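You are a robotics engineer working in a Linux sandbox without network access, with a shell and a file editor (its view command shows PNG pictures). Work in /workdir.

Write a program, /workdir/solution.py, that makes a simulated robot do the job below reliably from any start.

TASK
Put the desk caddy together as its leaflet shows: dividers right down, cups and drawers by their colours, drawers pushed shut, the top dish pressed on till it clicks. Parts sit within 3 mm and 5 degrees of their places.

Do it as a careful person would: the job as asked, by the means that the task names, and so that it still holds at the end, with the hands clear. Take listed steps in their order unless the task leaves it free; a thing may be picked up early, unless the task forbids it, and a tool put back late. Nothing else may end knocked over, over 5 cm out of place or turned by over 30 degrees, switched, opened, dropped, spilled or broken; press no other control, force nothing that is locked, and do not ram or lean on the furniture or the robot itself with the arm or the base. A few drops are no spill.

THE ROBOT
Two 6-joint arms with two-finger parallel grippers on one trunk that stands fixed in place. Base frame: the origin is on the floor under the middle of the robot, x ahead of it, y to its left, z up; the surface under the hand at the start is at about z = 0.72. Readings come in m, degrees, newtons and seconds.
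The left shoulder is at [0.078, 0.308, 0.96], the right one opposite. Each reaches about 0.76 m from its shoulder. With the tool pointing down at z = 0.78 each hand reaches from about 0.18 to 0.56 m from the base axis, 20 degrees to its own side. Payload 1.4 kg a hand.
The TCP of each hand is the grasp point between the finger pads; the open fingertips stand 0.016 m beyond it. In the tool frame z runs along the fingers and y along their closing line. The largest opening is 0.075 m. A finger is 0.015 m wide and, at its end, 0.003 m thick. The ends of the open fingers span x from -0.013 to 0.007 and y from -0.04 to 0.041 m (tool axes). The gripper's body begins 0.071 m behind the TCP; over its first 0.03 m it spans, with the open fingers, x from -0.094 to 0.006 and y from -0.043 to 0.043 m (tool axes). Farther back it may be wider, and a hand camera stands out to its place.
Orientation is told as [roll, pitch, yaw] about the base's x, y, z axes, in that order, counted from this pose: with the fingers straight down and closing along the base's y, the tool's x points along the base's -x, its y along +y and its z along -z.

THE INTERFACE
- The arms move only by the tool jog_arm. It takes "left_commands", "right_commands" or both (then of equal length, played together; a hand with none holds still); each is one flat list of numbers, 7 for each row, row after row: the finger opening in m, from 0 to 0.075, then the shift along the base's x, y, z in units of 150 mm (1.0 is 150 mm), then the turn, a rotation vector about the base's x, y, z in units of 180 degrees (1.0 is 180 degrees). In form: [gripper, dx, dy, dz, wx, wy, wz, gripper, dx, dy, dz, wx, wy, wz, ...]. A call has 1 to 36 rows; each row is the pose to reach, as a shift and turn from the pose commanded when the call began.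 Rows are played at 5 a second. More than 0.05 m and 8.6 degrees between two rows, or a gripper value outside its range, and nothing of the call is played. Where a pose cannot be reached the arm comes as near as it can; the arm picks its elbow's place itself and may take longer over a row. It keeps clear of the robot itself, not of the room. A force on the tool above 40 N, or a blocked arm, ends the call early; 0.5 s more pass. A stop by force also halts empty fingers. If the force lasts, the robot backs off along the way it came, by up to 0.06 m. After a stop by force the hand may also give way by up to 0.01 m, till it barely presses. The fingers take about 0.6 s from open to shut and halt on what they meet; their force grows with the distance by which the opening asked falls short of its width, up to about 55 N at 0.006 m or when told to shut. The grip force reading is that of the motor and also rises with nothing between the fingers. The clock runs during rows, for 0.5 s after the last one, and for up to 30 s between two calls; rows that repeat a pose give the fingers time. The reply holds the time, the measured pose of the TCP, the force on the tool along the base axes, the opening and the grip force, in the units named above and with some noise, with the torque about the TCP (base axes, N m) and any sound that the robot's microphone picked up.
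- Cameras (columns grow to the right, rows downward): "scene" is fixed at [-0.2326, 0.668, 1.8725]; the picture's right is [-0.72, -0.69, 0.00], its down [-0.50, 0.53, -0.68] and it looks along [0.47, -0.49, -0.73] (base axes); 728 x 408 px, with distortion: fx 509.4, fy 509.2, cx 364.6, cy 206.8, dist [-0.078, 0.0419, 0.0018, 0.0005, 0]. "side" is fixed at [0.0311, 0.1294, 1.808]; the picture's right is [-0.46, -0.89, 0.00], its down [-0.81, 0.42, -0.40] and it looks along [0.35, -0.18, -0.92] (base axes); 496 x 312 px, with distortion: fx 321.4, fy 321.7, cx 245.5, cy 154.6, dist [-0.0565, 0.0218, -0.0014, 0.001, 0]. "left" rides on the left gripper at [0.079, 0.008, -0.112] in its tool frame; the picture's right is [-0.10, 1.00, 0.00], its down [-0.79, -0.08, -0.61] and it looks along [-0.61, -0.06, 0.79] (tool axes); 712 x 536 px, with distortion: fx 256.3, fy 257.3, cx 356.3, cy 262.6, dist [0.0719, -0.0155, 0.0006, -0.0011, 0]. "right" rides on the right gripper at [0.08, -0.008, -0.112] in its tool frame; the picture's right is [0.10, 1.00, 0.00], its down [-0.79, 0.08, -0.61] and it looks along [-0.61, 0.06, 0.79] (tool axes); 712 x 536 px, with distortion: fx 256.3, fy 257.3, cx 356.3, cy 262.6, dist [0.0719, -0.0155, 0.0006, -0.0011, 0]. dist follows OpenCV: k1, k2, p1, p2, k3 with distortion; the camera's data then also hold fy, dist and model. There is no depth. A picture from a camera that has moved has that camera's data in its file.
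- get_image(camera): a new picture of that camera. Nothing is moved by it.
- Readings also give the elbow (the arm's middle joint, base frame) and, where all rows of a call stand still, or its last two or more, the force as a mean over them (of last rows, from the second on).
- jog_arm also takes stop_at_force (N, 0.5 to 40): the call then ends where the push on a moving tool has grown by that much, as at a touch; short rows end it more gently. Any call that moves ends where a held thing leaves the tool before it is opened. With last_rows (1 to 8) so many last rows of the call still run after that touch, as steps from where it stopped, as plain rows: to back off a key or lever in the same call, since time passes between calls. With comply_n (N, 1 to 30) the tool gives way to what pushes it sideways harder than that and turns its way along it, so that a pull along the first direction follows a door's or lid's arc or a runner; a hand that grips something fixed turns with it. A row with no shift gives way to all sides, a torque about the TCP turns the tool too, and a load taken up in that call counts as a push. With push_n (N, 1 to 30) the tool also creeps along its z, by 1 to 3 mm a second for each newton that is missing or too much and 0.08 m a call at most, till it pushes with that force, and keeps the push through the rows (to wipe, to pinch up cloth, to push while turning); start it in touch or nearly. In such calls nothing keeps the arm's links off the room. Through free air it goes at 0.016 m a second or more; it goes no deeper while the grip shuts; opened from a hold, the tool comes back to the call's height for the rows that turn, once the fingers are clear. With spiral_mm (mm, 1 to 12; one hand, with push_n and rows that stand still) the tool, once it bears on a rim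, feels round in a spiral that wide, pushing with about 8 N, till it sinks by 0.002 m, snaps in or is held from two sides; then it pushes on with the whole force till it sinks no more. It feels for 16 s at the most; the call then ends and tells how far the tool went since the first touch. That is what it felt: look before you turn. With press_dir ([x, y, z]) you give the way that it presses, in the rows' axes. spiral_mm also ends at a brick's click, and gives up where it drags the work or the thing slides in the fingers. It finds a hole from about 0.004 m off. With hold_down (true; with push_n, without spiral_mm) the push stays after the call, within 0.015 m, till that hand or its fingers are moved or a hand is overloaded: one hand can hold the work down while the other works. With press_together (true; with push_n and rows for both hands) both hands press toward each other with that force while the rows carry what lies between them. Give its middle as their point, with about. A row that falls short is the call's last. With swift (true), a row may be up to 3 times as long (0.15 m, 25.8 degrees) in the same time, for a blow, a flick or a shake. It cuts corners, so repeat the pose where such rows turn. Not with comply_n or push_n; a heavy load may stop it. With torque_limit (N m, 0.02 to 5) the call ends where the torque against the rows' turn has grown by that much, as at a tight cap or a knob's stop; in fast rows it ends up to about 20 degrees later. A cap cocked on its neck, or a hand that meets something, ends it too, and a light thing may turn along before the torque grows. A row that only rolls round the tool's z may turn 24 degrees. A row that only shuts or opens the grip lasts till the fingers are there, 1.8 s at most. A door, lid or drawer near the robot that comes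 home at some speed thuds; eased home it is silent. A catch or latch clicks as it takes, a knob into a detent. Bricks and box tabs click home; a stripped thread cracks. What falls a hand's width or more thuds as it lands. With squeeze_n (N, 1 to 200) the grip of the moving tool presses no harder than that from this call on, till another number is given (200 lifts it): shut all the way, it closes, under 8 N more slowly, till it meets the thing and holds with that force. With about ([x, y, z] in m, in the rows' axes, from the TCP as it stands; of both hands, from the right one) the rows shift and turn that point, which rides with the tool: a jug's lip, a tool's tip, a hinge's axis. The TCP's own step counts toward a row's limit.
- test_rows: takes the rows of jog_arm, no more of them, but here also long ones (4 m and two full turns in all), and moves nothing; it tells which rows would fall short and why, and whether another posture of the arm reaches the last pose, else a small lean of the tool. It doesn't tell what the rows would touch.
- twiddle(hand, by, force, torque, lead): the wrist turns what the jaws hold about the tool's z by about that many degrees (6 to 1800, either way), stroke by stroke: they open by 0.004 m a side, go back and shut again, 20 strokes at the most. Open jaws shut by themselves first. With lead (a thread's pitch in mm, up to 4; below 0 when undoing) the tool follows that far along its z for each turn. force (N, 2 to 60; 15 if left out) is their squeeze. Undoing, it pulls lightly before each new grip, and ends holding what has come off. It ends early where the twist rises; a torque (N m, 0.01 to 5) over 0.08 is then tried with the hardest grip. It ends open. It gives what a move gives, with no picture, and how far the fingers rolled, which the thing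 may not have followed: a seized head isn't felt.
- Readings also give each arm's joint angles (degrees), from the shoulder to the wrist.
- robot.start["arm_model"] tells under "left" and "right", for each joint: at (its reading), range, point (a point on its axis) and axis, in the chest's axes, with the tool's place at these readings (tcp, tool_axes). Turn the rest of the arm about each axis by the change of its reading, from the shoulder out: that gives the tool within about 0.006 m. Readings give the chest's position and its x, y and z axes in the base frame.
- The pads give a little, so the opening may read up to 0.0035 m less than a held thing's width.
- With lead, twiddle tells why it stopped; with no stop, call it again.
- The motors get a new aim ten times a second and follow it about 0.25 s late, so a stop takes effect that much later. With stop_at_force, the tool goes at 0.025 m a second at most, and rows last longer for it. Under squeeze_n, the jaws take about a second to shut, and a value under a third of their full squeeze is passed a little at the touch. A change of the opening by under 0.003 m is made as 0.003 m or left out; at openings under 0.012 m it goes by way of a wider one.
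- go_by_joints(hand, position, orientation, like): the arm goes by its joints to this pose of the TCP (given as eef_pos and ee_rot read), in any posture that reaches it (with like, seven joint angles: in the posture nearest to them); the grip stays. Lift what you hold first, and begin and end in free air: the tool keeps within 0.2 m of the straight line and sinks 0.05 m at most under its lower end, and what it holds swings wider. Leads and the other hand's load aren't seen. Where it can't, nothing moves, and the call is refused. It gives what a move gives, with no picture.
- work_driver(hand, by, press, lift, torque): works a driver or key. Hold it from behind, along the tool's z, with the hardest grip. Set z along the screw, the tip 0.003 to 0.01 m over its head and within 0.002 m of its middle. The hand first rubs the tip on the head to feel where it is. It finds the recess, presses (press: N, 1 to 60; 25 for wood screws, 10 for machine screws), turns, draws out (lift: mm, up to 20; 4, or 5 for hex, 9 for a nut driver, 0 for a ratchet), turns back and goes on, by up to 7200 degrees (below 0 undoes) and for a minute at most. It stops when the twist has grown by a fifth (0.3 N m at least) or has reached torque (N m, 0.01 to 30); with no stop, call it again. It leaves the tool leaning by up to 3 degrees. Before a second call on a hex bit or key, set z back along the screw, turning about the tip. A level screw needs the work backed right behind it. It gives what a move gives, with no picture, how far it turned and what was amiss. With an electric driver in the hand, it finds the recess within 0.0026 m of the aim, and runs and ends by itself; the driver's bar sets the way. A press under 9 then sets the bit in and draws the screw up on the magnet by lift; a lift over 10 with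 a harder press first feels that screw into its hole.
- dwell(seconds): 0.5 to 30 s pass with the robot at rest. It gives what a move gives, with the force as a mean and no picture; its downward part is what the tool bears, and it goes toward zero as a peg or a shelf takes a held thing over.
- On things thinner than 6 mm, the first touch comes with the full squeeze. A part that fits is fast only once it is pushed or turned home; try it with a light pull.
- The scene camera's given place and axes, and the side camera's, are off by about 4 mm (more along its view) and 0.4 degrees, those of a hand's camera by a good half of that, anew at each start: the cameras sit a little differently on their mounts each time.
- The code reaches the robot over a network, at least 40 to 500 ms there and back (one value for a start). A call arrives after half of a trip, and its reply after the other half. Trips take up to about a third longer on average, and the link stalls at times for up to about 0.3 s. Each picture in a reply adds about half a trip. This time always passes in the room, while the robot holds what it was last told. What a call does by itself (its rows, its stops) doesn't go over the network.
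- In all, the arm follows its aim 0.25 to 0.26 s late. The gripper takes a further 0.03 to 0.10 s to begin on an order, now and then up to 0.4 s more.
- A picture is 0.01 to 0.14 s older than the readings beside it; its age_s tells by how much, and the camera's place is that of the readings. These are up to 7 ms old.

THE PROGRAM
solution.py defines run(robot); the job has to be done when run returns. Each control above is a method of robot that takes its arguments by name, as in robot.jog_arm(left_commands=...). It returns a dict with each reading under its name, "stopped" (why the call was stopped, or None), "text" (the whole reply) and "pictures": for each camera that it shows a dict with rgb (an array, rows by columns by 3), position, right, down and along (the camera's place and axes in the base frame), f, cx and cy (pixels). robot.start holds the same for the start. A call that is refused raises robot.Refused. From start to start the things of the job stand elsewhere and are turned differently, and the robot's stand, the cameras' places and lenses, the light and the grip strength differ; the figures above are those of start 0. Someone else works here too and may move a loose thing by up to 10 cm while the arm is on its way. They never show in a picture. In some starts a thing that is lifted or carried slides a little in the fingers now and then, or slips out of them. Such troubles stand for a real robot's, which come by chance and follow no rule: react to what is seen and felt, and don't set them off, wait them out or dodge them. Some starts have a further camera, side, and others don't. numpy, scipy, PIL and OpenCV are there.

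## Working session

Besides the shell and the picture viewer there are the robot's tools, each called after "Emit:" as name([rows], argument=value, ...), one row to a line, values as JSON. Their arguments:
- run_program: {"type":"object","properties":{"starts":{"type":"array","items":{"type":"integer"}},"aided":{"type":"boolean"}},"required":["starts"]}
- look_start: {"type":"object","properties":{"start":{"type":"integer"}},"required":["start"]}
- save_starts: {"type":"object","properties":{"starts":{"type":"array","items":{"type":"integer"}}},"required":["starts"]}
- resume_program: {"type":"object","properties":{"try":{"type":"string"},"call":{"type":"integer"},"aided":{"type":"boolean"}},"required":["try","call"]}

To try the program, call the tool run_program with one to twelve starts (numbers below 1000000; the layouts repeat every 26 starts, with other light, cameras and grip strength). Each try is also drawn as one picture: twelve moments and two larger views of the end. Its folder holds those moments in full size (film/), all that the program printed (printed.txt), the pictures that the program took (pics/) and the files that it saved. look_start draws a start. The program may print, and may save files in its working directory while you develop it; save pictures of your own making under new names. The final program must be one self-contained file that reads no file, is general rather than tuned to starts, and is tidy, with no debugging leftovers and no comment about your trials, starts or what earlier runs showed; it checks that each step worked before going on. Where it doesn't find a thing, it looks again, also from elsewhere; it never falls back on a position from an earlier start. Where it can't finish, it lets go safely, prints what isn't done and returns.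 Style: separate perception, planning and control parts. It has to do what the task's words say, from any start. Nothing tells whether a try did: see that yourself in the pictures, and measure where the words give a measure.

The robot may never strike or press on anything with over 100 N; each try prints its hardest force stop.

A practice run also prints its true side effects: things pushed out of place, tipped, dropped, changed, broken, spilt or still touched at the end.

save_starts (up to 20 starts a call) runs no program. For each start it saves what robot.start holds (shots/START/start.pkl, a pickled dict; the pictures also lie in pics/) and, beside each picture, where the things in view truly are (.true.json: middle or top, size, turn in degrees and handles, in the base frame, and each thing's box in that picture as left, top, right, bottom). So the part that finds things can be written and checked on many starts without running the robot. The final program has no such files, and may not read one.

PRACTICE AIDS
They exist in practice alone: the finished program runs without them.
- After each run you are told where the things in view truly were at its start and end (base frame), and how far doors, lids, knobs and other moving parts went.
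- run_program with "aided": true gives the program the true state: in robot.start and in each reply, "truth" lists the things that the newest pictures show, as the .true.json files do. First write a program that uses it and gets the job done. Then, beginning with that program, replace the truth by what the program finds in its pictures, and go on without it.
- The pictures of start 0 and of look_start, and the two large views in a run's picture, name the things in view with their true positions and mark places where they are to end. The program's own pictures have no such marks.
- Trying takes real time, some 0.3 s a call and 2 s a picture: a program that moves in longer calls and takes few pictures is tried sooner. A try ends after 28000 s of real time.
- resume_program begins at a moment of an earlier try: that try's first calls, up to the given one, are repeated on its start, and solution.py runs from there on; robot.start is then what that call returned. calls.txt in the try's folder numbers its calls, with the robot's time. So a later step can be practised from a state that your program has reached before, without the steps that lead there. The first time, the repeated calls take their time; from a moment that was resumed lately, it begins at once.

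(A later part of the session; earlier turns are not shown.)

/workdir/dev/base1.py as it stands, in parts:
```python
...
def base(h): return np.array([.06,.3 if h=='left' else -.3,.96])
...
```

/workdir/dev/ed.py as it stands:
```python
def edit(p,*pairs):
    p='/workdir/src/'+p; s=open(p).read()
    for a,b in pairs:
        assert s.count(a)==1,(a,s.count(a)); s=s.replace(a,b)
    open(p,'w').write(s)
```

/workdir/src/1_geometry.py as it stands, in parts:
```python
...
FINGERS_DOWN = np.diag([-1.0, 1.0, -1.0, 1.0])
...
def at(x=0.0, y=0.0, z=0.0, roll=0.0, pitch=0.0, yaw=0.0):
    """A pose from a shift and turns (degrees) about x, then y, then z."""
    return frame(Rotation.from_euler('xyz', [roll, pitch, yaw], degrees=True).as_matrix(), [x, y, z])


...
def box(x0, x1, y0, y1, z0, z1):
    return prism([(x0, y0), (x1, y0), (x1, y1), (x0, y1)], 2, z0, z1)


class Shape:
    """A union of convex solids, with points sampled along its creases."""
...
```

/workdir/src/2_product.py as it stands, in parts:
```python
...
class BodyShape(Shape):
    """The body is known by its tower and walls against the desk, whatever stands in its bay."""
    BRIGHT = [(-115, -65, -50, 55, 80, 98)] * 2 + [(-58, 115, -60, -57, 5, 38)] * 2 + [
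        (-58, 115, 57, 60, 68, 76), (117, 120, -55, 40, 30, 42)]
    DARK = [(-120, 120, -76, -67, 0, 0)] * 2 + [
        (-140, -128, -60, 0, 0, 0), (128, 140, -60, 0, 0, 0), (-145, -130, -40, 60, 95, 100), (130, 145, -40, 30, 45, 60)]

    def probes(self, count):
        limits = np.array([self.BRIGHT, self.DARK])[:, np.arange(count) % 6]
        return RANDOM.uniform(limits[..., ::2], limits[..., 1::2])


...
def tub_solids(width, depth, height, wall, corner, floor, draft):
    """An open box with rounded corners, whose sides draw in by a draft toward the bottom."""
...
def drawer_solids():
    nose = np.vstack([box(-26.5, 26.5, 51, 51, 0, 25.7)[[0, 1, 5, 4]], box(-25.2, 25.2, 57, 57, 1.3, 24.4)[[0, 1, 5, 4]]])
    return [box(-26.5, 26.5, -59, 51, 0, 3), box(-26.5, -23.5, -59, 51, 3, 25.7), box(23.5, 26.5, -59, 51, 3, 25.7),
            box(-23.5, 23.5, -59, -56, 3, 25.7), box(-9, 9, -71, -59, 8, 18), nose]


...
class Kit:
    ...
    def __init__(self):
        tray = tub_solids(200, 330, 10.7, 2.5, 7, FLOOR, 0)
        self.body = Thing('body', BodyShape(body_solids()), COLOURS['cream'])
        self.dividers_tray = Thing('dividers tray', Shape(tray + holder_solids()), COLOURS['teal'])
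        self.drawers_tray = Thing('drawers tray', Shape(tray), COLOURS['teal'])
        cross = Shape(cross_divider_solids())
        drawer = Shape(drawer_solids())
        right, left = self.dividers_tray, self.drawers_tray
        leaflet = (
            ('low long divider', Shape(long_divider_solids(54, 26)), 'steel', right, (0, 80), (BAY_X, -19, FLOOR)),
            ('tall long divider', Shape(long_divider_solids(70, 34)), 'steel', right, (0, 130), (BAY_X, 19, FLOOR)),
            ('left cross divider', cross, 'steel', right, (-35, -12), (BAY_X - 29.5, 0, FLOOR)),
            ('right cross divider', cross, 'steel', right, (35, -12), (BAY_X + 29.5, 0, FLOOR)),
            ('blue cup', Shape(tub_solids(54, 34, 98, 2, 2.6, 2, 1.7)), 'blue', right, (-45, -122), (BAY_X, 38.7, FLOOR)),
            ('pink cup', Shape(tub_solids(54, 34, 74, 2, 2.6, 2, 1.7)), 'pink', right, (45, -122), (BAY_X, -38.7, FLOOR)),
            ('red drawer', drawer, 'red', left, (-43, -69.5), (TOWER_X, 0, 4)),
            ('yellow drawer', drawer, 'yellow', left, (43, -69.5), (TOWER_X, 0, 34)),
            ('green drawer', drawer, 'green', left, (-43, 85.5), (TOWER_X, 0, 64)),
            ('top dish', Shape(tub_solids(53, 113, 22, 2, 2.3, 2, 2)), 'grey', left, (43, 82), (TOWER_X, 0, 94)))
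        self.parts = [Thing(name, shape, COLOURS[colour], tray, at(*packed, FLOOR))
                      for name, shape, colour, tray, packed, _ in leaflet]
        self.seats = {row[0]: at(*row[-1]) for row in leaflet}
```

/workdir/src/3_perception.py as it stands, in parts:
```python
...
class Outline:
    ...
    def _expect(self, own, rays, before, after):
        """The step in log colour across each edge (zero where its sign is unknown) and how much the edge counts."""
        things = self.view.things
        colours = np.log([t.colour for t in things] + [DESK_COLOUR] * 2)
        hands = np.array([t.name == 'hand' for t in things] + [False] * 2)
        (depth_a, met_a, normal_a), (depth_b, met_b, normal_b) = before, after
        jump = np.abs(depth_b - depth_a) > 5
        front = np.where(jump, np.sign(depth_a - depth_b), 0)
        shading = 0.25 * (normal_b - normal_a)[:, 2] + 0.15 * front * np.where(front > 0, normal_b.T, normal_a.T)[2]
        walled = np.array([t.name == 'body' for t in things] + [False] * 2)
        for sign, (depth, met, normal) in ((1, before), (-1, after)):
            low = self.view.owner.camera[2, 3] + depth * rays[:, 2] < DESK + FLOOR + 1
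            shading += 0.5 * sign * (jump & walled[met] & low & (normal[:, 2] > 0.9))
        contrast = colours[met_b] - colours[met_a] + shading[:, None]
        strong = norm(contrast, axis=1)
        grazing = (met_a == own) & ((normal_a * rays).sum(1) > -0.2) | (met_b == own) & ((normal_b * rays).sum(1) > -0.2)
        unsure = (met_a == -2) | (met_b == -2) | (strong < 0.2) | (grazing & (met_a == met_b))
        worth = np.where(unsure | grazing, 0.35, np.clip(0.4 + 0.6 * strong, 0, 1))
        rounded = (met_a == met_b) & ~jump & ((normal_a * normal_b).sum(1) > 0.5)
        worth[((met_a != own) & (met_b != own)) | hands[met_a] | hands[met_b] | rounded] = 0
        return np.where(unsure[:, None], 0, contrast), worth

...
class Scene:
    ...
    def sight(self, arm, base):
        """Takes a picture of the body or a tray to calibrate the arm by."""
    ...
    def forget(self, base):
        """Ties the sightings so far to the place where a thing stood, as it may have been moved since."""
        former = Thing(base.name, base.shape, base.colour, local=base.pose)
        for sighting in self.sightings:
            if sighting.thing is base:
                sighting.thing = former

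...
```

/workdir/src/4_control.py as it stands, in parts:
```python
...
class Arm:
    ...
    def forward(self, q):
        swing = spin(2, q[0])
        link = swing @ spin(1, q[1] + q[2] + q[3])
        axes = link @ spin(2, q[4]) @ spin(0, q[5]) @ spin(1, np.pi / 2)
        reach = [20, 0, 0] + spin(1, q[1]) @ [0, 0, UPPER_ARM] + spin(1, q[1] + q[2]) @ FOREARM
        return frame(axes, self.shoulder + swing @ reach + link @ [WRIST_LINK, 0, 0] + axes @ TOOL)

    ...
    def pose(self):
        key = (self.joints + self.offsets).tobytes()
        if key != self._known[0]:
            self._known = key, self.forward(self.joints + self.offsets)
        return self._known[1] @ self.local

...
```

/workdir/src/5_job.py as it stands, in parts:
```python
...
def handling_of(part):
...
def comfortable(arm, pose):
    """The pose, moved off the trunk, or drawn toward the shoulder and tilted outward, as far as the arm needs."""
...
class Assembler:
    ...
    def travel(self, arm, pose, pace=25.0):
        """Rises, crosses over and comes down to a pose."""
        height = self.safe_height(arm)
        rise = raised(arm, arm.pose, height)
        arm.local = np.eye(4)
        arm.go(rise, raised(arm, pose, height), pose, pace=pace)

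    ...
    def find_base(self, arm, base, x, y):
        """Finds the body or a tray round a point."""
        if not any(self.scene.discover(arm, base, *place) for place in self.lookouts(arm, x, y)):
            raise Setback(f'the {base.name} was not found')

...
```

```bash
cd /workdir; cat src/4_control.py
```

```text
# ======================================================================== arm control

UPPER_ARM, FOREARM, WRIST_LINK = 264.0, (245.0, 0.0, 60.0), 74.0
FOREARM_LENGTH, FOREARM_BEND = norm(FOREARM), np.arctan2(FOREARM[2], FOREARM[0])
TOOL = np.array([44.0, 0.0, 166.2])
JOINT_LIMITS = np.radians([[-140, -88, -76, -88, -88, -118], [140, 118, 85, 88, 88, 118]])
FRICTION_LAG = np.radians([0.18, 0.62, 0.35, 0.26, 0.30, 0.20])
FRICTION_BUILD = np.radians(0.15)
STIFFNESS = np.array([80.0, 80.0, 80.0, 10.0, 10.0, 10.0]) * 1000
FULLY_OPEN = 75.0


class Setback(Exception):
    """A step went otherwise than planned."""


def spin(axis, angle):
    return Rotation.from_rotvec(np.eye(3)[axis] * angle).as_matrix()


class Arm:
    """One arm. Its poses are true ones: the readings, corrected by the calibration and the last picture."""

    def __init__(self, robot, side):
        self.robot, self.side = robot, side
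        self.sign = 1 if side == 'left' else -1
        self.shoulder = np.array([60.0, 300.0 * self.sign, 960.0])
        self.offsets, self.local = np.zeros(6), np.eye(4)
        self.fingers = [Thing('hand', Shape([finger_corners(s)], False), COLOURS['black'], self) for s in (-1, 1)]
        self.palm = Thing('hand', Shape([box(-97, 12, -66, 66, -170, -58)], False), COLOURS['black'], self)
        self.aim = self._read(robot.start)
        self.mount = self.told_mount = inv(self.aim) @ camera_pose(robot.start['pictures'][side])
        self.asked_opening, self.heard, self.lost = min(self.opening, FULLY_OPEN), '', False

    @property
    def heard_click(self):
        return 'snap' in self.heard or 'click' in self.heard

    # ---- kinematics

    def forward(self, q):
        swing = spin(2, q[0])
        link = swing @ spin(1, q[1] + q[2] + q[3])
        axes = link @ spin(2, q[4]) @ spin(0, q[5]) @ spin(1, np.pi / 2)
        reach = [20, 0, 0] + spin(1, q[1]) @ [0, 0, UPPER_ARM] + spin(1, q[1] + q[2]) @ FOREARM
        return frame(axes, self.shoulder + swing @ reach + link @ [WRIST_LINK, 0, 0] + axes @ TOOL)

    def inverse(self, pose):
        """The joint angles for a pose; for one that is too far away the elbow bends backward, past its limit."""
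        wrist = pose[:3, 3] - pose[:3, :3] @ TOOL - self.shoulder
        swing = np.arctan2(wrist[1], wrist[0])
        axes = spin(2, -swing) @ pose[:3, :3] @ spin(1, -np.pi / 2)
        pitch = np.arctan2(-axes[2, 0], axes[0, 0])
        out, up = norm(wrist[:2]) - 20 - WRIST_LINK * np.cos(pitch), wrist[2] + WRIST_LINK * np.sin(pitch)
        cosine = (out ** 2 + up ** 2 - UPPER_ARM ** 2 - FOREARM_LENGTH ** 2) / (2 * UPPER_ARM * FOREARM_LENGTH)
        bend = np.arccos(max(cosine, -1)) if cosine <= 1 else 1 - cosine
        upper = np.arctan2(out, up) - np.arctan2(FOREARM_LENGTH * np.sin(bend),
                                                 UPPER_ARM + FOREARM_LENGTH * np.cos(bend))
        elbow = bend - np.pi / 2 + FOREARM_BEND
        return np.array([swing, upper, elbow, pitch - upper - elbow, np.arcsin(np.clip(axes[1, 0], -1, 1)),
                         np.arctan2(-axes[1, 2], axes[1, 1])])

    @property
    def pose(self):
        key = (self.joints + self.offsets).tobytes()
        if key != self._known[0]:
            self._known = key, self.forward(self.joints + self.offsets)
        return self._known[1] @ self.local

    _known = (None, None)

    @property
    def camera(self):
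        return self.pose @ self.mount

    def joints_for(self, pose):
        return self.inverse(pose @ inv(self.local)) - self.offsets

    def room_from_trunk(self, pose):
        """How far the hand's camera stays from the trunk, both truly and by the readings."""
        cameras = [(tool @ self.mount)[:3, 3] for tool in (pose, self.forward(self.joints_for(pose)))]
        return min(max(x - 194, z - 950) for x, _, z in cameras)

    def ease(self, pose):
        """How much a pose leaves to the nearest limit: degrees of a joint, or mm of reach or from the trunk."""
        q = self.joints_for(pose)
        spare = np.degrees(np.minimum(q - JOINT_LIMITS[0], JOINT_LIMITS[1] - q))
        if q[2] < 0:
            bend = q[2] + min(0, self.offsets[2]) + np.pi / 2 - FOREARM_BEND
            spare[2] = UPPER_ARM / 2 * (1 - np.cos(bend) if bend > 0 else bend) - 1
        return min(*spare, self.room_from_trunk(pose))

    def yielding(self, pose, force):
        """The joint shifts that make the soft arm exert a force (N) at the TCP."""
        q = self.joints_for(pose)
        levers = np.array([self.forward(q + 1e-4 * e)[:3, 3] - self.forward(q)[:3, 3] for e in np.eye(6)]) / 1e-4
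        return levers @ force / STIFFNESS

    # ---- calls to the robot

    def _read(self, reply):
        told = at(*np.array(reply[self.side + '_eef_pos']) * 1000, *reply[self.side + '_ee_rot']) @ FINGERS_DOWN
        self.joints, self.opening = self.inverse(told), reply[self.side + '_opening'] * 1000
        for finger, side in zip(self.fingers, (-1, 1)):
            finger.local = at(y=side * self.opening / 2)
        return told

    def _call(self, control, **arguments):
        try:
            return getattr(self.robot, control)(**arguments)
        except self.robot.Refused as refusal:
            raise Setback(f'the {self.side} arm refused: {refusal}') from refusal

    def picture(self):
        picture = self._call('get_image', camera=self.side)['pictures'][self.side]
        self.joints = self.inverse(camera_pose(picture) @ inv(self.told_mount))
        return picture

    def _play(self, joint_rows, **options):
        """Sends rows of joint aims, cut so that none is too long."""
        poses, last = [], self.aim
        for q in joint_rows:
            poses += line(last, self.forward(q), 48, 8.3)
            last = poses[-1]
        for first in range(0, len(poses), 36):
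            rows = []
            for pose in poses[first:first + 36]:
                turn = Rotation.from_matrix(pose[:3, :3] @ self.aim[:3, :3].T).as_rotvec()
                rows += [self.asked_opening / 1000, *(pose - self.aim)[:3, 3] / 150, *turn / np.pi]
            reply = self._call('jog_arm', **{self.side + '_commands': [float(v) for v in rows]}, **options)
            self.aim, told = pose, self._read(reply)
            self.heard += ' '.join(row for row in reply['text'].splitlines() if row.startswith('heard'))
            dev_reply(self, reply, joint_rows)  #dev
            if reply['stopped'] or 'as far as the arm can' in reply['text']:
                self.aim = told
                self.lost |= 'left the' in str(reply['stopped'])
                raise Setback(f"the {self.side} arm stopped: {reply['stopped'] or 'out of reach'}")

    def jump(self, pose):
        """Goes to a pose high over the desk by the robot's own joint move, which also sets the aim anew."""
        self.local = np.eye(4)
        aim = self.forward(self.joints_for(pose))
        angles = Rotation.from_matrix((aim @ FINGERS_DOWN)[:3, :3]).as_euler('xyz', degrees=True)
        self._read(self._call('go_by_joints', hand=self.side, position=(aim[:3, 3] / 1000).tolist(),
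                              orientation=angles.tolist()))
        self.aim = aim

    # ---- motions

    def _check_reach(self, pose):
        if self.ease(pose) < -5:
            raise Setback(f'the {self.side} arm cannot reach a pose')

    def _follow(self, joint_rows):
        """Follows a path with the aims ahead of it by as much as each joint's friction holds it back."""
        lead, rows = self.inverse(self.aim) - self.joints, []
        for last, q in zip([self.joints, *joint_rows], joint_rows):
            lead = np.clip(lead + FRICTION_LAG * (q - last) / FRICTION_BUILD, -FRICTION_LAG, FRICTION_LAG)
            rows.append(q + lead)
        self._play(rows)

    def go(self, *poses, pace=25.0):
        """Moves through free air by way of some poses; the pace is in mm a row."""
        rows, last = [], self.joints
        for pose in poses:
            self._check_reach(pose)
            q = self.joints_for(pose)
            distance, angle = apart(self.forward(last), self.forward(q))
            count = int(max(distance / pace, angle / pace * 4, 1)) + 1
            rows += list(np.linspace(last, q, count + 1)[1:])
            last = q
        self._follow(rows + rows[-1:])
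        if apart(self.forward(self.joints), self.aim)[0] > 18:
            raise Setback(f'the {self.side} hand met something on its way')

    def glide(self, *poses, pace=3.0):
        """Moves along straight lines, slowing down at the end."""
        path = [self.pose]
        for pose in poses:
            self._check_reach(pose)
            path += line(path[-1], pose, pace, pace / 2)
        rows = [self.joints_for(p) for p in path]
        self._follow(rows[1:-1] + [rows[-1] + (rows[-2] - rows[-1]) * rest for rest in (0.5, 0.2, 0)])

    def settle(self, pose, close_enough):
        """Corrects the tool toward a pose till a test of the tool's pose is passed. Tells whether it was."""
        for _ in range(5):
            if close_enough(self.pose):
                return True
            self.glide(pose, pace=2)
        return close_enough(self.pose)

    def press(self, pose, force):
        """Builds up a force against something that the tool touches at a pose, and keeps it."""
        push, q = self.yielding(pose, force), self.joints_for(pose)
        self._follow(np.linspace(q, q + push, 4 + int(norm(force) / 3))[1:])

    def relax(self):
        """Brings the aim back to where the tool is."""
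        self._play(np.linspace(self.inverse(self.aim), self.joints, 4)[1:])

    def grip(self, opening, squeeze=None):
        self.asked_opening, self.lost = float(np.clip(opening, 0, FULLY_OPEN)), False
        self._play([self.inverse(self.aim)] * 4, **({'squeeze_n': squeeze} if squeeze else {}))
```

```bash
cd /workdir; cat src/5_job.py
```

```text
# ======================================================================== planning

ATTEMPTS = 6
CARRY_HEIGHT = 118.0
DRAWER_CARRY_HEIGHT = 86.0
SQUARE_ON = -90.0
LEFT_POST = tool_pose(-125, -125, 195, heading=42, tilt=35)
RIGHT_POST = tool_pose(95, -160, 160, heading=163, tilt=40)
FINGERTIP = np.array([-2.0, 0.0, 16.0])
HANDLE = np.array([0.0, -71.0, 13.0])
BODY_VIEWS = ((-20, -15, 180, 0, 22), (-40, -50, 180, 70, 20), (-110, -70, 180, 35, 40), (-10, 10, 200, -30, 25))
TRAY_VIEWS = ((40, 20, 165, 0, 22), (-10, 20, 175, 60, 20), (-10, -20, 175, -45, 20))


@dataclass
class Handling:
    """How a kind of part is held and put in.

    grasps: tool poses in the part's axes, the best first.
    post: where the other hand watches from, in the body's axes.
    way: the part's poses in the axes of its seat, from just outside to where it is let go.
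    guided: how far before the way's end it can be let go, if the fingers get no farther.
    slack: how far its leading corners may be off that way, along each axis.
    play: how far (mm along each axis, degrees about each) it can be from its seat once it is in.
    leans: how far (degrees) it can be tipped in its holder by the closing fingers.
    stride: how far it is fed in before its place is checked again."""
    kind: str
    side: str
    width: float
    squeeze: float
    grasps: list
    post: np.ndarray
    way: list
    guided: float
    slack: tuple
    play: tuple
    leans: tuple = (0,)
    stride: float = 12.0

    @property
    def ahead(self):
        return unit((self.way[-1] - self.way[0])[:3, 3] * (np.array(self.slack) > 3.5))

    @property
    def length(self):
        return self.depth(self.way[-1])

    @property
    def porch(self):
        """Where a part is carried to before it is measured."""
        return at(*-15 * self.ahead) @ self.way[0]

    def depth(self, place):
        """How far along the way a place is."""
        return (place - self.way[0])[:3, 3] @ self.ahead

    def place(self, depth):
        depths, poses = [self.depth(p) for p in self.way], np.array([untwist(p) for p in self.way])
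        beyond = depth - np.clip(depth, depths[0], depths[-1])
        return at(*self.ahead * beyond) @ twist([np.interp(depth, depths, column) for column in poses.T])


@cache
def handling_of(part):
    top = part.shape.high[2]
    if 'long' in part.name:
        rim = 50 + (top - 54) * 0.72
        return Handling(
            'long divider', 'right', 3, 50, [tool_pose(0, 0, top - 11, 180, tilt) for tilt in (18, 25, 32)], LEFT_POST,
            way=[at(1, 0, rim + 12), at(-2, 0, rim + 6, pitch=0.5), at(-2, 0, rim - 3, pitch=0.5),
                 at(-0.5, 0, rim - 17), at()],
            guided=25, slack=(2, 0.8, 4), play=((0.5, 0.5, 1.5), (0.5, 0.7, 0.3)), leans=tuple(range(0, 21, 2)))
    if 'cross' in part.name:
        return Handling(
            'cross divider', 'right', 3, 50, [tool_pose(0, -7, 54, 90, tilt) for tilt in (18, 21)], LEFT_POST,
            way=[at(0, -3, 80), at(0, -3, 70), at(0, -1, 62), at(0, 1.5, 48), at(0, 1.5, 36), at(z=28), at()],
            guided=21, slack=(1, 2, 4), play=((0.5, 0.5, 1.5), 0.7))
    if 'cup' in part.name:
        rim = 74 if 'blue' in part.name else 55
        return Handling(
            'cup', 'right', 54, 25, [tool_pose(0, 0, top - 1, 90, tilt) for tilt in (14, 19, 24, 30)], LEFT_POST,
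            way=[at(z=rim + 8), at(z=0.5)], guided=20, slack=(1, 1, 4), play=((2, 2, 1), 0.8))
    if 'drawer' in part.name:
        return Handling(
            'drawer', 'left', 53, 22, [tool_pose(0, -42, 22, 90, tilt) for tilt in (30, 26, 22)], RIGHT_POST,
            way=[at(0, -131, 7), at(0, -116, 7), at(0, -107, 2), at(0, -95, 0.8), at(0, -66, 0.8)],
            guided=12, slack=(1, 4, 2), play=((0.4, 4, 0.25), 0.3))
    return Handling(
        'dish', 'left', 53, 18, [tool_pose(0, 0, 26, 90, tilt) for tilt in range(20, 46, 5)], at(z=40) @ RIGHT_POST,
        way=[at(-1.5, -2.5, 15.5, -4, 4), at(-1.5, -2.5, 7.5, -4, 4), at(0.7, 1.5, 5.5, -3.5, 3.5), at(0.3, 1, 3)],
        guided=0, slack=(1, 1.2, 4), play=((1, 1, 2), (1.2, 1, 0.6)), stride=2.0)


def within(goal, distance):
    """A test for being near a pose."""
    return lambda pose: apart(pose, goal)[0] < distance


def comfortable(arm, pose):
    """The pose, moved off the trunk, or drawn toward the shoulder and tilted outward, as far as the arm needs."""
    outward = unit(np.r_[pose[:2, 3] - arm.shoulder[:2], 0])
    turn = Rotation.from_rotvec(np.cross(outward, [0, 0, 1]) * np.radians(1.0)).as_matrix()
    for _ in range(40):
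        if arm.ease(pose) > 4:
            break
        if arm.room_from_trunk(pose) <= 4:
            pose = at(x=3) @ pose
        else:
            pose = frame(turn @ pose[:3, :3], pose[:3, 3] - 2 * outward)
    return pose


def raised(arm, pose, height):
    """A pose that the arm can take over this one, with the TCP at least so high over the desk."""
    return comfortable(arm, at(z=max(0, DESK + height - pose[2, 3])) @ pose)


def holds(arm, handling):
    return not arm.lost and max(1, handling.width - 4) < arm.opening < handling.width + 6


def ease_of_way(arm, handling, seat, grasp):
    return min(arm.ease(seat @ place @ grasp) for place in (handling.porch, handling.way[-1]))


def ease_of_pick(arm, part, grasp, lean):
    taken = part.pose @ at(roll=lean) @ grasp
    return min(arm.ease(taken), arm.ease(at(z=15) @ taken) + 4)


def choose_grasp(arm, part, seat, may_lean):
    """The grasp, and the lean given to the part, that the arm can best take at the part and at its seat."""
    handling = handling_of(part)

    def cost(option):
        (rank, grasp), lean = option
        pick, way = ease_of_pick(arm, part, grasp, lean), ease_of_way(arm, handling, seat, grasp)
        return (rank + 0.5 * lean + 0.4 * max(0, 11 - pick) + 0.25 * max(0, 18 - way)
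                + 4 * max(0, 3 - pick, -way))
    (_, grasp), lean = min(itertools.product(enumerate(handling.grasps), handling.leans if may_lean else [0]), key=cost)
    return grasp, lean


def possible_grasps(arm, part):
    """The grasp in which a part is held, or those in which it can be picked up, the best first."""
    if part.parent is arm:
        return [inv(part.local)]
    handling = handling_of(part)
    eases = [max(ease_of_pick(arm, part, grasp, lean) for lean in handling.leans) for grasp in handling.grasps]
    return [grasp for grasp, ease in zip(handling.grasps, eases) if ease >= min(5, max(eases))]


def clearance(points, tray):
    """The least distance on the desk from some points to a tray."""
    beyond = np.abs(apply(inv(tray.pose), points)[:, :2]) - tray.shape.high[:2]
    return beyond.max(1).min()


def awkwardness(kit, pose, arm, grasps):
    """How ill a place of the body suits an arm with some parts' grasps, and how little room it leaves the drawers."""
    outline = [(x, y, 0) for x in (-120, 120) for y in (-60, 0, 60)] + [(x, -185, 0) for x in (-138, -42)]
    room = min(clearance(apply(pose, outline), tray) for tray in (kit.dividers_tray, kit.drawers_tray))
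    ease = min(max(ease_of_way(arm, handling_of(part), pose @ kit.seats[part.name], grasp) - 2 * rank
                   for rank, grasp in enumerate(options)) for part, options in grasps.items())
    return (max(0, 20 - ease) / 7) ** 2 + ((yaw_of(pose) - SQUARE_ON) / 8) ** 2 + (max(0, 22 - room) / 8) ** 2


def better_place(kit, arm, parts):
    """A place near the body's own that suits an arm clearly better for some parts, or None."""
    here, grasps = kit.body.pose, {part: possible_grasps(arm, part) for part in parts}
    bad = awkwardness(kit, here, arm, grasps)
    if bad < 3:
        return None

    def cost(place):
        pose = at(*place[:2], DESK, yaw=place[2])
        distance, angle = apart(here, pose)
        return awkwardness(kit, pose, arm, grasps) + (distance / 70) ** 2 + (angle / 40) ** 2
    simplex = np.array([515, here[1, 3], SQUARE_ON]) + np.vstack([np.zeros(3), np.diag([15, -15, 3])])
    x, y, yaw = minimize(cost, simplex[0], method='Nelder-Mead',
                         options={'initial_simplex': simplex, 'xatol': 1, 'fatol': 0.05}).x
    goal = at(x, y, DESK, yaw=yaw)
    dev_say('body', dev_pose(here), bad, dev_pose(goal), awkwardness(kit, goal, arm, grasps))  #dev
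    return goal if awkwardness(kit, goal, arm, grasps) < bad - 2 else None


# ======================================================================== the job


class Assembler:
    def __init__(self, robot):
        self.kit = Kit()
        self.arms = {side: Arm(robot, side) for side in ('right', 'left')}
        self.scene = Scene(self.kit, list(self.arms.values()))
        self.body = self.kit.body
        self.trays = {'right': self.kit.dividers_tray, 'left': self.kit.drawers_tray}
        self.origin = None

    def other(self, arm):
        return self.arms['left' if arm.side == 'right' else 'right']

    def seat(self, part):
        return self.body.pose @ self.kit.seats[part.name]

    def offset(self, part):
        """The part's pose in the axes of its seat."""
        return inv(self.seat(part)) @ part.pose

    # ---- getting about

    def safe_height(self, arm):
        """How high over the desk the TCP must be for the hand and its load to pass over everything."""
        loads = [apply(p.pose, p.shape.corners)[:, 2].min() for p in self.kit.parts if p.parent is arm]
        return max([150] + [CARRY_HEIGHT + arm.pose[2, 3] - low for low in loads])

    def travel(self, arm, pose, pace=25.0):
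        """Rises, crosses over and comes down to a pose."""
        height = self.safe_height(arm)
        rise = raised(arm, arm.pose, height)
        arm.local = np.eye(4)
        arm.go(rise, raised(arm, pose, height), pose, pace=pace)

    def carry_low(self, arm, pose):
        """Takes a drawer to a pose by way of the desk's front, passing over the other drawers."""
        height = max(DRAWER_CARRY_HEIGHT, pose[2, 3] - DESK)
        first, last = raised(arm, arm.pose, height), raised(arm, pose, height)
        lane = min(first[0, 3], last[0, 3])
        arm.local = np.eye(4)
        corners = [comfortable(arm, at(lane - last[0, 3], end[1, 3] - last[1, 3]) @ last) for end in (first, last)]
        arm.go(first, *corners, last, comfortable(arm, pose), pace=15)

    def park(self, arm):
        pose = tool_pose(340, 310 * arm.sign, 960, tilt=10)
        if apart(arm.pose, pose)[0] > 40:
            self.travel(arm, pose)

    def clear_away(self, arm):
        """Takes a hand out of the other's way; one that holds a drawer stays low."""
        if any(p.parent is arm and handling_of(p).kind == 'drawer' for p in self.kit.parts):
            self.carry_low(arm, tool_pose(arm.pose[0, 3], 250, DESK + DRAWER_CARRY_HEIGHT, tilt=26))
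        else:
            self.park(arm)

    def post(self, arm, handling):
        """Sets a hand where its camera watches the other hand's work."""
        pose = comfortable(arm, self.body.pose @ handling.post)
        if apart(arm.pose, pose)[0] > 20:
            if norm(self.other(arm).pose[:2, 3] - pose[:2, 3]) < 260:
                self.clear_away(self.other(arm))
            self.travel(arm, pose)

    def hover(self, arm, part, handling):
        """Sets a hand where its own camera sees a part in the body from the front."""
        y, tilt = (-138, 30) if handling.kind == 'drawer' else (-20, 22)
        self.travel(arm, raised(arm, self.seat(part) @ tool_pose(0, y, part.shape.high[2] + 45, 90, tilt), 135))

    def lookouts(self, arm, x, y):
        """Takes a hand to one place after another from which it sees the desk round a point."""
        heading = np.clip(np.degrees(np.arctan2(y - arm.shoulder[1], x - arm.shoulder[0])), -25, 25)
        for dx, dy in ((0, 0), (-50, 0), (0, 90), (0, -90), (60, 0)):
            pose = at(x + dx, y + dy, 970, yaw=heading) @ tool_pose(-80, 0, 0, tilt=12)
            self.travel(arm, comfortable(arm, pose))
            yield x + dx, y + dy

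    # ---- finding things

    def find_base(self, arm, base, x, y):
        """Finds the body or a tray round a point."""
        if not any(self.scene.discover(arm, base, *place) for place in self.lookouts(arm, x, y)):
            raise Setback(f'the {base.name} was not found')

    def survey(self):
        """Finds the body and the trays, and calibrates each arm from several views of them."""
        for arm in self.arms.values():
            with suppress(Setback):
                arm.jump(tool_pose(340, 310 * arm.sign, 980, tilt=10))
        for arm in self.arms.values():
            self.survey_base(arm, self.body, -30, BODY_VIEWS)
            self.survey_base(arm, self.trays[arm.side], 280 * arm.sign, TRAY_VIEWS)
            self.park(arm)

    def survey_base(self, arm, base, y, views):
        for _ in range(3):
            self.find_base(arm, base, 505, y)
            seen = [self.scene.sight(arm, base)]
            for dx, dy, z, heading, tilt in views:
                place = at(*base.pose[:3, 3]) @ tool_pose(dx, -dy * arm.sign, z, -heading * arm.sign, tilt)
                self.travel(arm, comfortable(arm, place))
                seen.append(self.scene.sight(arm, base))
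            if sum(seen) >= 3 and any(seen[-2:]):
                return
            self.scene.forget(base)
        raise Setback(f'the {base.name} could not be measured')

    def check_body(self, arm):
        """Makes sure where the body is, looking for it widely if it has moved."""
        fit = self.scene.look([arm], self.body, base_doubt=flat_doubt(6, 3))
        if fit.saw(self.body) and fit.amount[self.body] > 120:
            return
        self.clear_away(self.other(arm))
        self.find_base(arm, self.body, *self.body.pose[:2, 3])

    def find_part(self, arm, part):
        """Finds a part that is not where it was."""
        tray = self.trays[arm.side]
        self.park(self.other(arm))
        for place in self.lookouts(arm, *part.pose[:2, 3]):
            if not self.scene.look([arm], tray, base_doubt=flat_doubt(6, 3)).saw(tray, 0.35):
                self.scene.discover(arm, tray, *tray.pose[:2, 3])
            if part.parent is tray and self.scene.look([arm], tray, part, [flat_doubt(6, 4)]).saw(part, 0.5):
                return
            if self.scene.seek(arm, part, *place):
                return
        raise Setback(f'the {part.name} was not found')

    # ---- the body

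    def shift_body(self, goal):
        """Slides the body over the desk by its tower."""
        arm = self.arms['left']
        self.park(self.other(arm))
        grasps = [tool_pose(TOWER_X, 0, 96, 90, tilt) for tilt in range(24, 61, 6)]
        grasp = max(grasps, key=lambda g: min(16, arm.ease(at(z=30) @ self.body.pose @ g), arm.ease(goal @ g)))
        arm.grip(FULLY_OPEN)
        self.travel(arm, raised(arm, self.body.pose @ grasp, 160))
        self.close_in(arm, self.body, None, grasp, 140)
        arm.grip(0, 25)
        held = inv(arm.pose) @ self.body.pose
        arm.glide(goal @ grasp, pace=4)
< truncated lines 331-340 >
...not self.body]
        for _ in range(2):
            goal = better_place(self.kit, arm, parts)
            if goal is None:
                return
            if part.parent is self.arms['left']:
                self.set_down(arm, part)
            self.shift_body(goal)

    # ---- picking up

    def close_in(self, arm, base, part, grasp, hover):
        """Brings the open fingers down round a part, or the body, looking again on the way."""
        thing = part or base
        unsure = doubt((3, 3, 1), (0.5, 0.5, 2)) if thing.parent else doubt((3, 3, 2), (1.5, 1.5, 2))
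        for height, slack in ((hover, 6), (hover - 30, 4), (0, 4), (0, 2)):
            if not self.scene.look([arm], base, part, [unsure]).saw(thing, 0.33):
                raise Setback(f'the {thing.name} is not where it was')
            goal = raised(arm, thing.pose @ grasp, height)
            if slack > 2:
                arm.glide(goal, pace=6)
            if not arm.settle(goal, within(goal, slack)) and apart(arm.pose, goal)[0] > 5.5:
                raise Setback(f'the fingers met something near the {thing.name}')

    def pick(self, arm, part, handling):
        base = part.parent or self.trays[arm.side]
        grasp, lean = choose_grasp(arm, part, self.seat(part), base is not self.body)
        dev_say('grasp', part.name, 'lean', lean, 'tilt', np.degrees(np.arccos(-grasp[2, 2])), 'ease', arm.ease(part.pose @ at(roll=lean) @ grasp))  #dev
        top = apply(part.pose, part.shape.corners)[:, 2].max() - DESK
        arm.grip(handling.width + (14 if base is self.body else 17 if part.parent is None else 22 + 1.6 * lean))
        self.travel(arm, raised(arm, part.pose @ at(roll=lean) @ grasp, top + 75))
        self.close_in(arm, base, part, at(roll=lean) @ grasp, top + 55)
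        arm.grip(0, handling.squeeze)
        dev_say('gripped', arm.opening, untwist(inv(part.pose @ at(roll=lean) @ grasp) @ arm.pose))  #dev
        if not holds(arm, handling):
            raise Setback(f'the fingers missed the {part.name}')
        taken = part.pose
        part.parent, part.local = arm, inv(grasp)
        if base is self.body:
            self.withdraw(arm, part, handling, handling.depth(self.offset(part)) - 15)
        else:
            self.origin = taken
            arm.glide(taken @ at(roll=lean) @ at(z=25) @ grasp, pace=4)

    def set_down(self, arm, part):
        """Puts a held part back where it was taken from."""
        handling = handling_of(part)
        pose = self.origin @ inv(part.local)
        (self.carry_low if handling.kind == 'drawer' else self.travel)(arm, comfortable(arm, at(z=25) @ pose))
        arm.glide(comfortable(arm, pose))
        arm.grip(handling.width + 14)
        part.put(self.origin, None)
        arm.glide(raised(arm, arm.pose, self.safe_height(arm)), pace=8)

    # ---- putting in

    def holding_at(self, part, place):
        """The tool pose that holds a part at a place, in the axes of its seat."""
        return self.seat(part) @ place @ inv(part.local)

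    def measure_held(self, arm, part, slide=2.0, turn=1.5):
        """Measures the held part against the body with both cameras; it may have slid or turned between the pads."""
        pads = inv(part.local) @ at(z=8)
        doubts = [doubt((k * slide, 1.2, k * slide), (0.7, k * turn, 0.7), pads) for k in (1, 2.5, 5)]
        fit = self.scene.look([arm, self.other(arm)], self.body, part, doubts)
        if not fit.saw(self.body) or not fit.saw(part, 0.33):
            raise Setback(f'the {part.name} or the body was not seen')

    def line_up(self, arm, part, handling):
        """Carries a held part to just outside its seat."""
        aside = at(x=4 * (handling.kind == 'long divider'))
        if handling.kind == 'drawer':
            self.carry_low(arm, self.holding_at(part, handling.porch))
        else:
            lift = max(7, CARRY_HEIGHT - 5 - (self.kit.seats[part.name] @ handling.porch)[2, 3])
            self.travel(arm, comfortable(arm, self.holding_at(part, at(z=lift) @ aside @ handling.porch)))
        self.measure_held(arm, part, 4, 2)
        arm.glide(self.holding_at(part, aside @ handling.place(-8)), self.holding_at(part, handling.way[0]), pace=4)

    def aim_part(self, arm, part, handling, place):
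        """Brings the leading corners of a held part to where they are at a place."""
        corners = box(*np.c_[part.shape.low, part.shape.high].ravel())
        corners = corners[np.argsort(corners @ handling.ahead)[4:]]

        def miss(tool):
            return np.abs(apply(inv(self.seat(part)) @ tool @ part.local, corners) - apply(place, corners)).max(0)
        arm.settle(self.holding_at(part, place), lambda tool: (miss(tool) < handling.slack).all())
        dev_say('  aimed', miss(arm.pose))  #dev
        if miss(arm.pose).max() > 10:
            raise Setback(f'something is in the way of the {part.name}')

    def advance(self, arm, part, handling, depth, aside):
        """Feeds a held part on from a depth, a little aside of its way at first. Tells whether it got to the end."""
        end = handling.length + 3
        self.aim_part(arm, part, handling, at(*aside) @ handling.place(depth))
        while depth < end:
            depths = np.linspace(depth, min(depth + handling.stride, end), 2 + int(handling.stride / 4))[1:]
            arm.glide(*[self.holding_at(part, at(*aside) @ handling.place(d)) for d in depths], pace=3.2)
            if handling.kind == 'drawer':
                self.measure_held(arm, part)
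            depth, aside = depths[-1], aside * 0.7
            dev_say('  way', handling.place(depth)[:3, 3], dev_pose(inv(handling.place(depth)) @ self.offset(part)))  #dev
            reached = handling.depth(self.offset(part))
            if depth - reached > 6.5:
                return reached > handling.length - handling.guided
        return True

    def withdraw(self, arm, part, handling, depth=0.0):
        """Takes a held part back along its way to a depth."""
        now = self.offset(part)
        arm.glide(self.holding_at(part, at(*handling.ahead * min(0, depth - handling.depth(now))) @ now), pace=4)

    def is_on_its_way(self, part, handling):
        depth = handling.depth(self.offset(part))
        return depth > -5 and apart(self.offset(part), handling.place(depth))[0] < 15

    def insert(self, arm, part, handling):
        """Feeds a part in. Where it catches, it is drawn back, measured and tried again, more and more aside."""
        depth = max(0.0, handling.depth(self.offset(part)))
        if not self.is_on_its_way(part, handling):
            self.line_up(arm, part, handling)
            depth = 0.0
        for attempt in range(12):
            self.measure_held(arm, part)
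            aside = RANDOM.uniform(-1, 1, 3) * (np.array(handling.slack) < 1.5) * min(2.0, 0.5 * max(0, attempt - 1))
            if self.advance(arm, part, handling, depth, aside):
                return
            back = 16 if handling.kind == 'drawer' else 7
            depth = 0.0 if attempt % 3 == 2 else max(0.0, handling.depth(self.offset(part)) - back)
            self.withdraw(arm, part, handling, depth)
        raise Setback(f'the {part.name} did not go in')

    def release(self, arm, part, handling):
        """Lets go of a part that is in: a cup in the middle of its cell, a divider or the dish pressed down."""
        if handling.kind == 'cup':
            self.measure_held(arm, part)
            self.aim_part(arm, part, handling, handling.way[-1])
        elif handling.kind != 'drawer':
            arm.press(arm.pose, np.array([0, 0, -4.0]))
        dev_say('  bottom', dev_pose(self.offset(part)))  #dev
        if handling.kind != 'cup':
            arm.relax()
        place = self.offset(part) if handling.kind == 'drawer' else np.eye(4)
        part.parent, part.local = self.body, self.kit.seats[part.name] @ place
        arm.grip(handling.width + 14)
        arm.glide(raised(arm, at(z=45) @ arm.pose, 0), pace=8)

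    # ---- pushing home

    def with_fingertip(self, point, tilt):
        """The tool pose that sets the shut fingertips at a point of the body."""
        return self.body.pose @ tool_pose(*point, 90, tilt) @ at(*-FINGERTIP)

    def shut_drawer(self, arm, part):
        """Pushes a drawer in by its handle. The strokes are short and rise a little, lest it wedge."""
        arm.grip(0, 20)
        for _ in range(6):
            self.measure_placed(arm, part)
            x, y, z = apply(part.local, HANDLE)
            stroke = 24 if y < HANDLE[1] - 28 else HANDLE[1] + 6 - y
            start = self.with_fingertip((x, y - 12, z - 3), 45)
            if apart(arm.pose, start)[0] > 25:
                arm.go(at(z=max(35, arm.pose[2, 3] - start[2, 3])) @ start, at(z=35) @ start)
            arm.glide(start, pace=6)
            arm.settle(start, within(start, 2))
            arm.glide(self.with_fingertip((x, y + stroke, z + 3), 45), pace=4)
            dev_say('  pushed', stroke, dev_pose(inv(self.with_fingertip((x, y + stroke, z + 4), 45)) @ arm.pose))  #dev
            arm.glide(self.with_fingertip((x, y + stroke - 20, z + 4), 45), pace=8)
            part.local = at(y=min(stroke, HANDLE[1] - y)) @ part.local
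            if y + stroke > HANDLE[1]:
                break

    def press_dish(self, arm, part):
        """Presses on the dish's floor, harder and harder, till it clicks."""
        arm.grip(0, 20)
        tilt = max(range(10, 35, 4), key=lambda t: min(14, arm.ease(self.with_fingertip((TOWER_X, 0, 125), t))))
        self.travel(arm, self.with_fingertip((TOWER_X, 0, 130), tilt))
        self.measure_placed(arm, part)
        touch = self.with_fingertip((TOWER_X, 0, 98), tilt)
        arm.glide(touch)
        for force in (12, 20, 28, 34):
            if not arm.heard_click:
                arm.press(touch, np.array([0, 0, -force]))
                dev_say('  press', force, dev_pose(inv(touch) @ arm.pose))  #dev
        arm.relax()
        arm.glide(self.with_fingertip((TOWER_X, 0, 135), tilt), pace=8)

    def measure_placed(self, arm, part):
        """Measures a part in the body; it may have stopped anywhere along its way."""
        handling = handling_of(part)
        shift, turn = handling.play
        short = min(0, self.offset(part)[:3, 3] @ handling.ahead)
        part.local = self.kit.seats[part.name] @ at(*short * handling.ahead)
        doubts = [doubt(shift + extra * np.abs(handling.ahead), turn) for extra in (0, 10)]
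        fit = self.scene.look([arm, self.other(arm)], self.body, part, doubts, flat_doubt(4, 2))
        if not fit.saw(self.body) or not fit.saw(part, 0.25):
            raise Setback(f'the {part.name} was not seen in the body')

    def is_seated(self, arm, part, tolerance):
        distance, angle = apart(part.pose, self.seat(part))
        dev_say('SEATED?', part.name, distance, angle, dev_truth(self, part))  #dev
        if handling_of(part).kind == 'dish':
            return arm.heard_click
        return distance < tolerance and angle < 4

    # ---- the whole job

    def fit_part(self, part, tolerance):
        """Takes a part from whatever state it is in to its seat."""
        handling = handling_of(part)
        arm = self.arms[handling.side]
        if part.parent is self.body:
            self.post(self.other(arm), handling)
            self.hover(arm, part, handling)
            self.measure_placed(arm, part)
            if self.is_seated(arm, part, tolerance):
                return
        if part.parent is not self.body or handling.kind != 'drawer':
            self.make_handy(arm, part)
            self.post(self.other(arm), handling)
            if part.parent is not arm:
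                self.pick(arm, part, handling)
            arm.heard = ''
            self.insert(arm, part, handling)
            self.release(arm, part, handling)
        if handling.kind == 'drawer':
            self.shut_drawer(arm, part)
        if handling.kind == 'dish':
            self.press_dish(arm, part)
        self.hover(arm, part, handling)
        self.measure_placed(arm, part)
        if not self.is_seated(arm, part, tolerance):
            raise Setback(f'the {part.name} is not right home')

    def free_hands(self, part):
        """Takes both hands out of touch with everything but a part that is held."""
        handling = handling_of(part)
        for arm in self.arms.values():
            arm.relax()
            if part.parent is arm and not holds(arm, handling):
                inside = self.is_on_its_way(part, handling) and handling.depth(self.offset(part)) > handling.length / 2
                part.put(part.pose, self.body if inside else None)
            if part.parent is not arm:
                if arm.asked_opening == 0:
                    arm.grip(arm.opening + 14)
                arm.glide(comfortable(arm, arm.pose @ at(z=-15)), pace=8)
            elif self.is_on_its_way(part, handling):
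                self.withdraw(arm, part, handling, -15)
            low = part.parent is arm and handling.kind == 'drawer'
            arm.glide(raised(arm, arm.pose, DRAWER_CARRY_HEIGHT if low else self.safe_height(arm)), pace=8)

    def recover(self, part):
        """After a setback: frees the hands and finds out where things are."""
        arm = self.arms[handling_of(part).side]
        self.free_hands(part)
        self.check_body(self.other(arm) if part.parent is arm else arm)
        if part.parent not in (arm, self.body):
            self.find_part(arm, part)

    def persist(self, part):
        """Fits a part, trying again after each setback. Tells whether it is in its seat."""
        for attempt in range(ATTEMPTS):
            try:
                if attempt:
                    self.recover(part)
                self.fit_part(part, 2.2 if attempt < 2 else 3.0)
                return True
            except Setback as setback:
                print(f'Setback: {setback}.')
                dev_say('SETBACK', setback)  #dev
        return False

    def stand_back(self):
        """Puts down what is still held and takes the hands away."""
        for part in self.kit.parts:
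            if isinstance(part.parent, Arm):
                with suppress(Setback):
                    self.free_hands(part)
                with suppress(Setback):
                    if isinstance(part.parent, Arm):
                        self.set_down(part.parent, part)
        for arm in self.arms.values():
            with suppress(Setback):
                self.park(arm)

    def assemble(self):
        done = []
        try:
            self.survey()
            done = list(itertools.takewhile(self.persist, self.kit.parts))
            done = [part for part in done if handling_of(part).kind != 'drawer' or self.persist(part)]
        except Setback as setback:
            print(f'Setback: {setback}.')
        self.stand_back()
        print('Not done:', ', '.join(p.name for p in self.kit.parts if p not in done) or 'nothing')


def run(robot):
    Assembler(robot).assemble()
```

```bash
cd /workdir; sed -n 325,345p src/5_job.py; cat dev/build.py; cat dev/ed.py; awk 'length>120 {print FILENAME": "FNR": "length}' src/*.py; grep -n "about(\|lean=" src/*.py; python3 -m pyflakes --version 2>&1 | head -1
```

```text
        arm.grip(FULLY_OPEN)
        self.travel(arm, raised(arm, self.body.pose @ grasp, 160))
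        self.close_in(arm, self.body, None, grasp, 140)
        arm.grip(0, 25)
        held = inv(arm.pose) @ self.body.pose
        arm.glide(goal @ grasp, pace=4)
        arm.relax()
        slid = arm.pose @ held
        self.body.local = at(*slid[:2, 3], DESK, yaw=yaw_of(slid))
        arm.grip(FULLY_OPEN)
        arm.glide(raised(arm, arm.pose, 160), pace=10)
        self.check_body(arm)

    def make_handy(self, arm, part):
        """Slides the body to where an arm works well on it, for this part and the arm's next ones."""
        parts = [p for p in self.kit.parts if p is part or handling_of(p).side == arm.side and p.parent is not self.body]
        for _ in range(2):
            goal = better_place(self.kit, arm, parts)
            if goal is None:
                return
            if part.parent is self.arms['left']:
import glob,sys
s=''.join(open(f).read() for f in sorted(glob.glob('/workdir/src/[1-9]_*.py')))
if 'final' in sys.argv: s=''.join(l for l in s.splitlines(True) if not l.rstrip().endswith('#dev'))
else: s+=open('/workdir/dev/hooks.py').read()
compile(s,'solution.py','exec'); open('/workdir/solution.py','w').write(s); print(len(s.splitlines()),'lines')
def edit(p,*pairs):
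    p='/workdir/src/'+p; s=open(p).read()
    for a,b in pairs:
        assert s.count(a)==1,(a,s.count(a)); s=s.replace(a,b)
    open(p,'w').write(s)
src/2_product.py: 30: 122
src/2_product.py: 71: 122
src/2_product.py: 106: 122
src/2_product.py: 107: 122
src/3_perception.py: 126: 121
src/5_job.py: 340: 121
src/5_job.py: 367: 153
src/5_job.py: 441: 122
src/1_geometry.py:38:def about(point, **turns):
src/1_geometry.py:77:def tool_pose(x, y, z, heading=0.0, tilt=0.0, lean=0.0):
python3.13: No module named pyflakes
```

```bash
cd /workdir/dev; grep -n "about(\|lean=" *.py | head; cat > e_tidy.py <<'EOF'
from ed import edit
edit('1_geometry.py',
('''def about(point, **turns):
    """A turn about a point."""
    return at(*point, **turns) @ at(*-np.asarray(point, float))


''',''),
('''def tool_pose(x, y, z, heading=0.0, tilt=0.0, lean=0.0):
    """Fingers down at a point. They tilt toward the heading, and lean toward its left."""
    return at(x, y, z, yaw=heading) @ at(roll=lean) @ at(pitch=-tilt) @ FINGERS_DOWN
''','''def tool_pose(x, y, z, heading=0.0, tilt=0.0):
    """Fingers down at a point, tilted toward a heading."""
    return at(x, y, z, pitch=-tilt, yaw=heading) @ FINGERS_DOWN
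'''))
edit('2_product.py',
('''    DARK = [(-120, 120, -76, -67, 0, 0)] * 2 + [
        (-140, -128, -60, 0, 0, 0), (128, 140, -60, 0, 0, 0), (-145, -130, -40, 60, 95, 100), (130, 145, -40, 30, 45, 60)]
''','''    DARK = [(-120, 120, -76, -67, 0, 0)] * 2 + [(-140, -128, -60, 0, 0, 0), (128, 140, -60, 0, 0, 0),
                                                (-145, -130, -40, 60, 95, 100), (130, 145, -40, 30, 45, 60)]
'''),
('''    nose = np.vstack([box(-26.5, 26.5, 51, 51, 0, 25.7)[[0, 1, 5, 4]], box(-25.2, 25.2, 57, 57, 1.3, 24.4)[[0, 1, 5, 4]]])
''','''    face = [0, 1, 5, 4]
    nose = np.vstack([box(-26.5, 26.5, 51, 51, 0, 25.7)[face], box(-25.2, 25.2, 57, 57, 1.3, 24.4)[face]])
'''),
('''        drawer = Shape(drawer_solids())
''','''        drawer = Shape(drawer_solids())
        tall_cup, low_cup = (Shape(tub_solids(54, 34, height, 2, 2.6, 2, 1.7)) for height in (98, 74))
'''),
("Shape(tub_solids(54, 34, 98, 2, 2.6, 2, 1.7)), 'blue'","tall_cup, 'blue'"),
("Shape(tub_solids(54, 34, 74, 2, 2.6, 2, 1.7)), 'pink'","low_cup, 'pink'"))
edit('3_perception.py',
('''        grazing = (met_a == own) & ((normal_a * rays).sum(1) > -0.2) | (met_b == own) & ((normal_b * rays).sum(1) > -0.2)
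''','''        grazing = ((met_a == own) & ((normal_a * rays).sum(1) > -0.2)
                   | (met_b == own) & ((normal_b * rays).sum(1) > -0.2))
'''))
edit('4_control.py',
('''        self.offsets, self.local = np.zeros(6), np.eye(4)
''','''        self.offsets, self.local, self._cached = np.zeros(6), np.eye(4), (None, None)
'''),
('''        if key != self._known[0]:
            self._known = key, self.forward(self.joints + self.offsets)
        return self._known[1] @ self.local

    _known = (None, None)
''','''        if key != self._cached[0]:
            self._cached = key, self.forward(self.joints + self.offsets)
        return self._cached[1] @ self.local
'''))
edit('5_job.py',
('''        parts = [p for p in self.kit.parts if p is part or handling_of(p).side == arm.side and p.parent is not self.body]
''','''        parts = [p for p in self.kit.parts
                 if p is part or handling_of(p).side == arm.side and p.parent is not self.body]
'''))
EOF
python3 e_tidy.py; cd ..; awk 'length>120 {print FILENAME": "FNR": "length}' src/*.py; grep -n "_known" dev/*.py; cd dev; python3 build.py; python3 - <<'EOF'
import ast,re
s=open('/workdir/solution.py').read()
t=ast.parse(s)
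names=set()
for n in ast.walk(t):
    if isinstance(n,(ast.FunctionDef,ast.ClassDef)): names.add(n.name)
    if isinstance(n,ast.Name) and isinstance(n.ctx,ast.Store): names.add(n.id)
    if isinstance(n,ast.Attribute) and isinstance(n.ctx,ast.Store): names.add(n.attr)
    if isinstance(n,ast.alias): names.add((n.asname or n.name))
for n in sorted(names):
    if len(re.findall(r'\b'+re.escape(n)+r'\b',s))<2: print('unused',n)
EOF
```

```text
t34.py:22:            h=handling_of(p); seat=k.body.pose@k.seats[p.name]; gr,lean=choose_grasp(a,p,seat,True)
src/5_job.py: 368: 153
src/5_job.py: 442: 122
dev/e_tidy.py:41:('''        if key != self._known[0]:
dev/e_tidy.py:42:            self._known = key, self.forward(self.joints + self.offsets)
dev/e_tidy.py:43:        return self._known[1] @ self.local
dev/e_tidy.py:45:    _known = (None, None)
1600 lines
unused __getattr__
unused __len__
unused dev_settle
```

```bash
cd /workdir/dev; sed -n 436,446p ../src/5_job.py; cat > e_tidy2.py <<'EOF'
from ed import edit
edit('5_job.py',
('''        for _ in range(3):
            self.find_base(arm, base, 505, y)
            seen = [self.scene.sight(arm, base)]
            for dx, dy, z, heading, tilt in views:
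                place = at(*base.pose[:3, 3]) @ tool_pose(dx, -dy * arm.sign, z, -heading * arm.sign, tilt)
                self.travel(arm, comfortable(arm, place))
                seen.append(self.scene.sight(arm, base))
            if sum(seen) >= 3 and any(seen[-2:]):
                return
            self.scene.forget(base)
''','''        for _ in range(3):
            with suppress(Setback):
                self.find_base(arm, base, 505, y)
                seen = [self.scene.sight(arm, base)]
                for dx, dy, z, heading, tilt in views:
                    place = at(*base.pose[:3, 3]) @ tool_pose(dx, -dy * arm.sign, z, -heading * arm.sign, tilt)
                    self.travel(arm, comfortable(arm, place))
                    seen.append(self.scene.sight(arm, base))
                if sum(seen) >= 3 and any(seen[-2:]):
                    return
            self.scene.forget(base)
'''))
EOF
python3 e_tidy2.py; cd ..; awk 'length>120 {print FILENAME": "FNR": "$0}' src/*.py; cd dev; python3 build.py
```

```text
        while depth < end:
            depths = np.linspace(depth, min(depth + handling.stride, end), 2 + int(handling.stride / 4))[1:]
            arm.glide(*[self.holding_at(part, at(*aside) @ handling.place(d)) for d in depths], pace=3.2)
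            if handling.kind == 'drawer':
                self.measure_held(arm, part)
            depth, aside = depths[-1], aside * 0.7
            dev_say('  way', handling.place(depth)[:3, 3], dev_pose(inv(handling.place(depth)) @ self.offset(part)))  #dev
            reached = handling.depth(self.offset(part))
            if depth - reached > 6.5:
                return reached > handling.length - handling.guided
        return True
src/5_job.py: 369:         dev_say('grasp', part.name, 'lean', lean, 'tilt', np.degrees(np.arccos(-grasp[2, 2])), 'ease', arm.ease(part.pose @ at(roll=lean) @ grasp))  #dev
src/5_job.py: 443:             dev_say('  way', handling.place(depth)[:3, 3], dev_pose(inv(handling.place(depth)) @ self.offset(part)))  #dev
1601 lines
```

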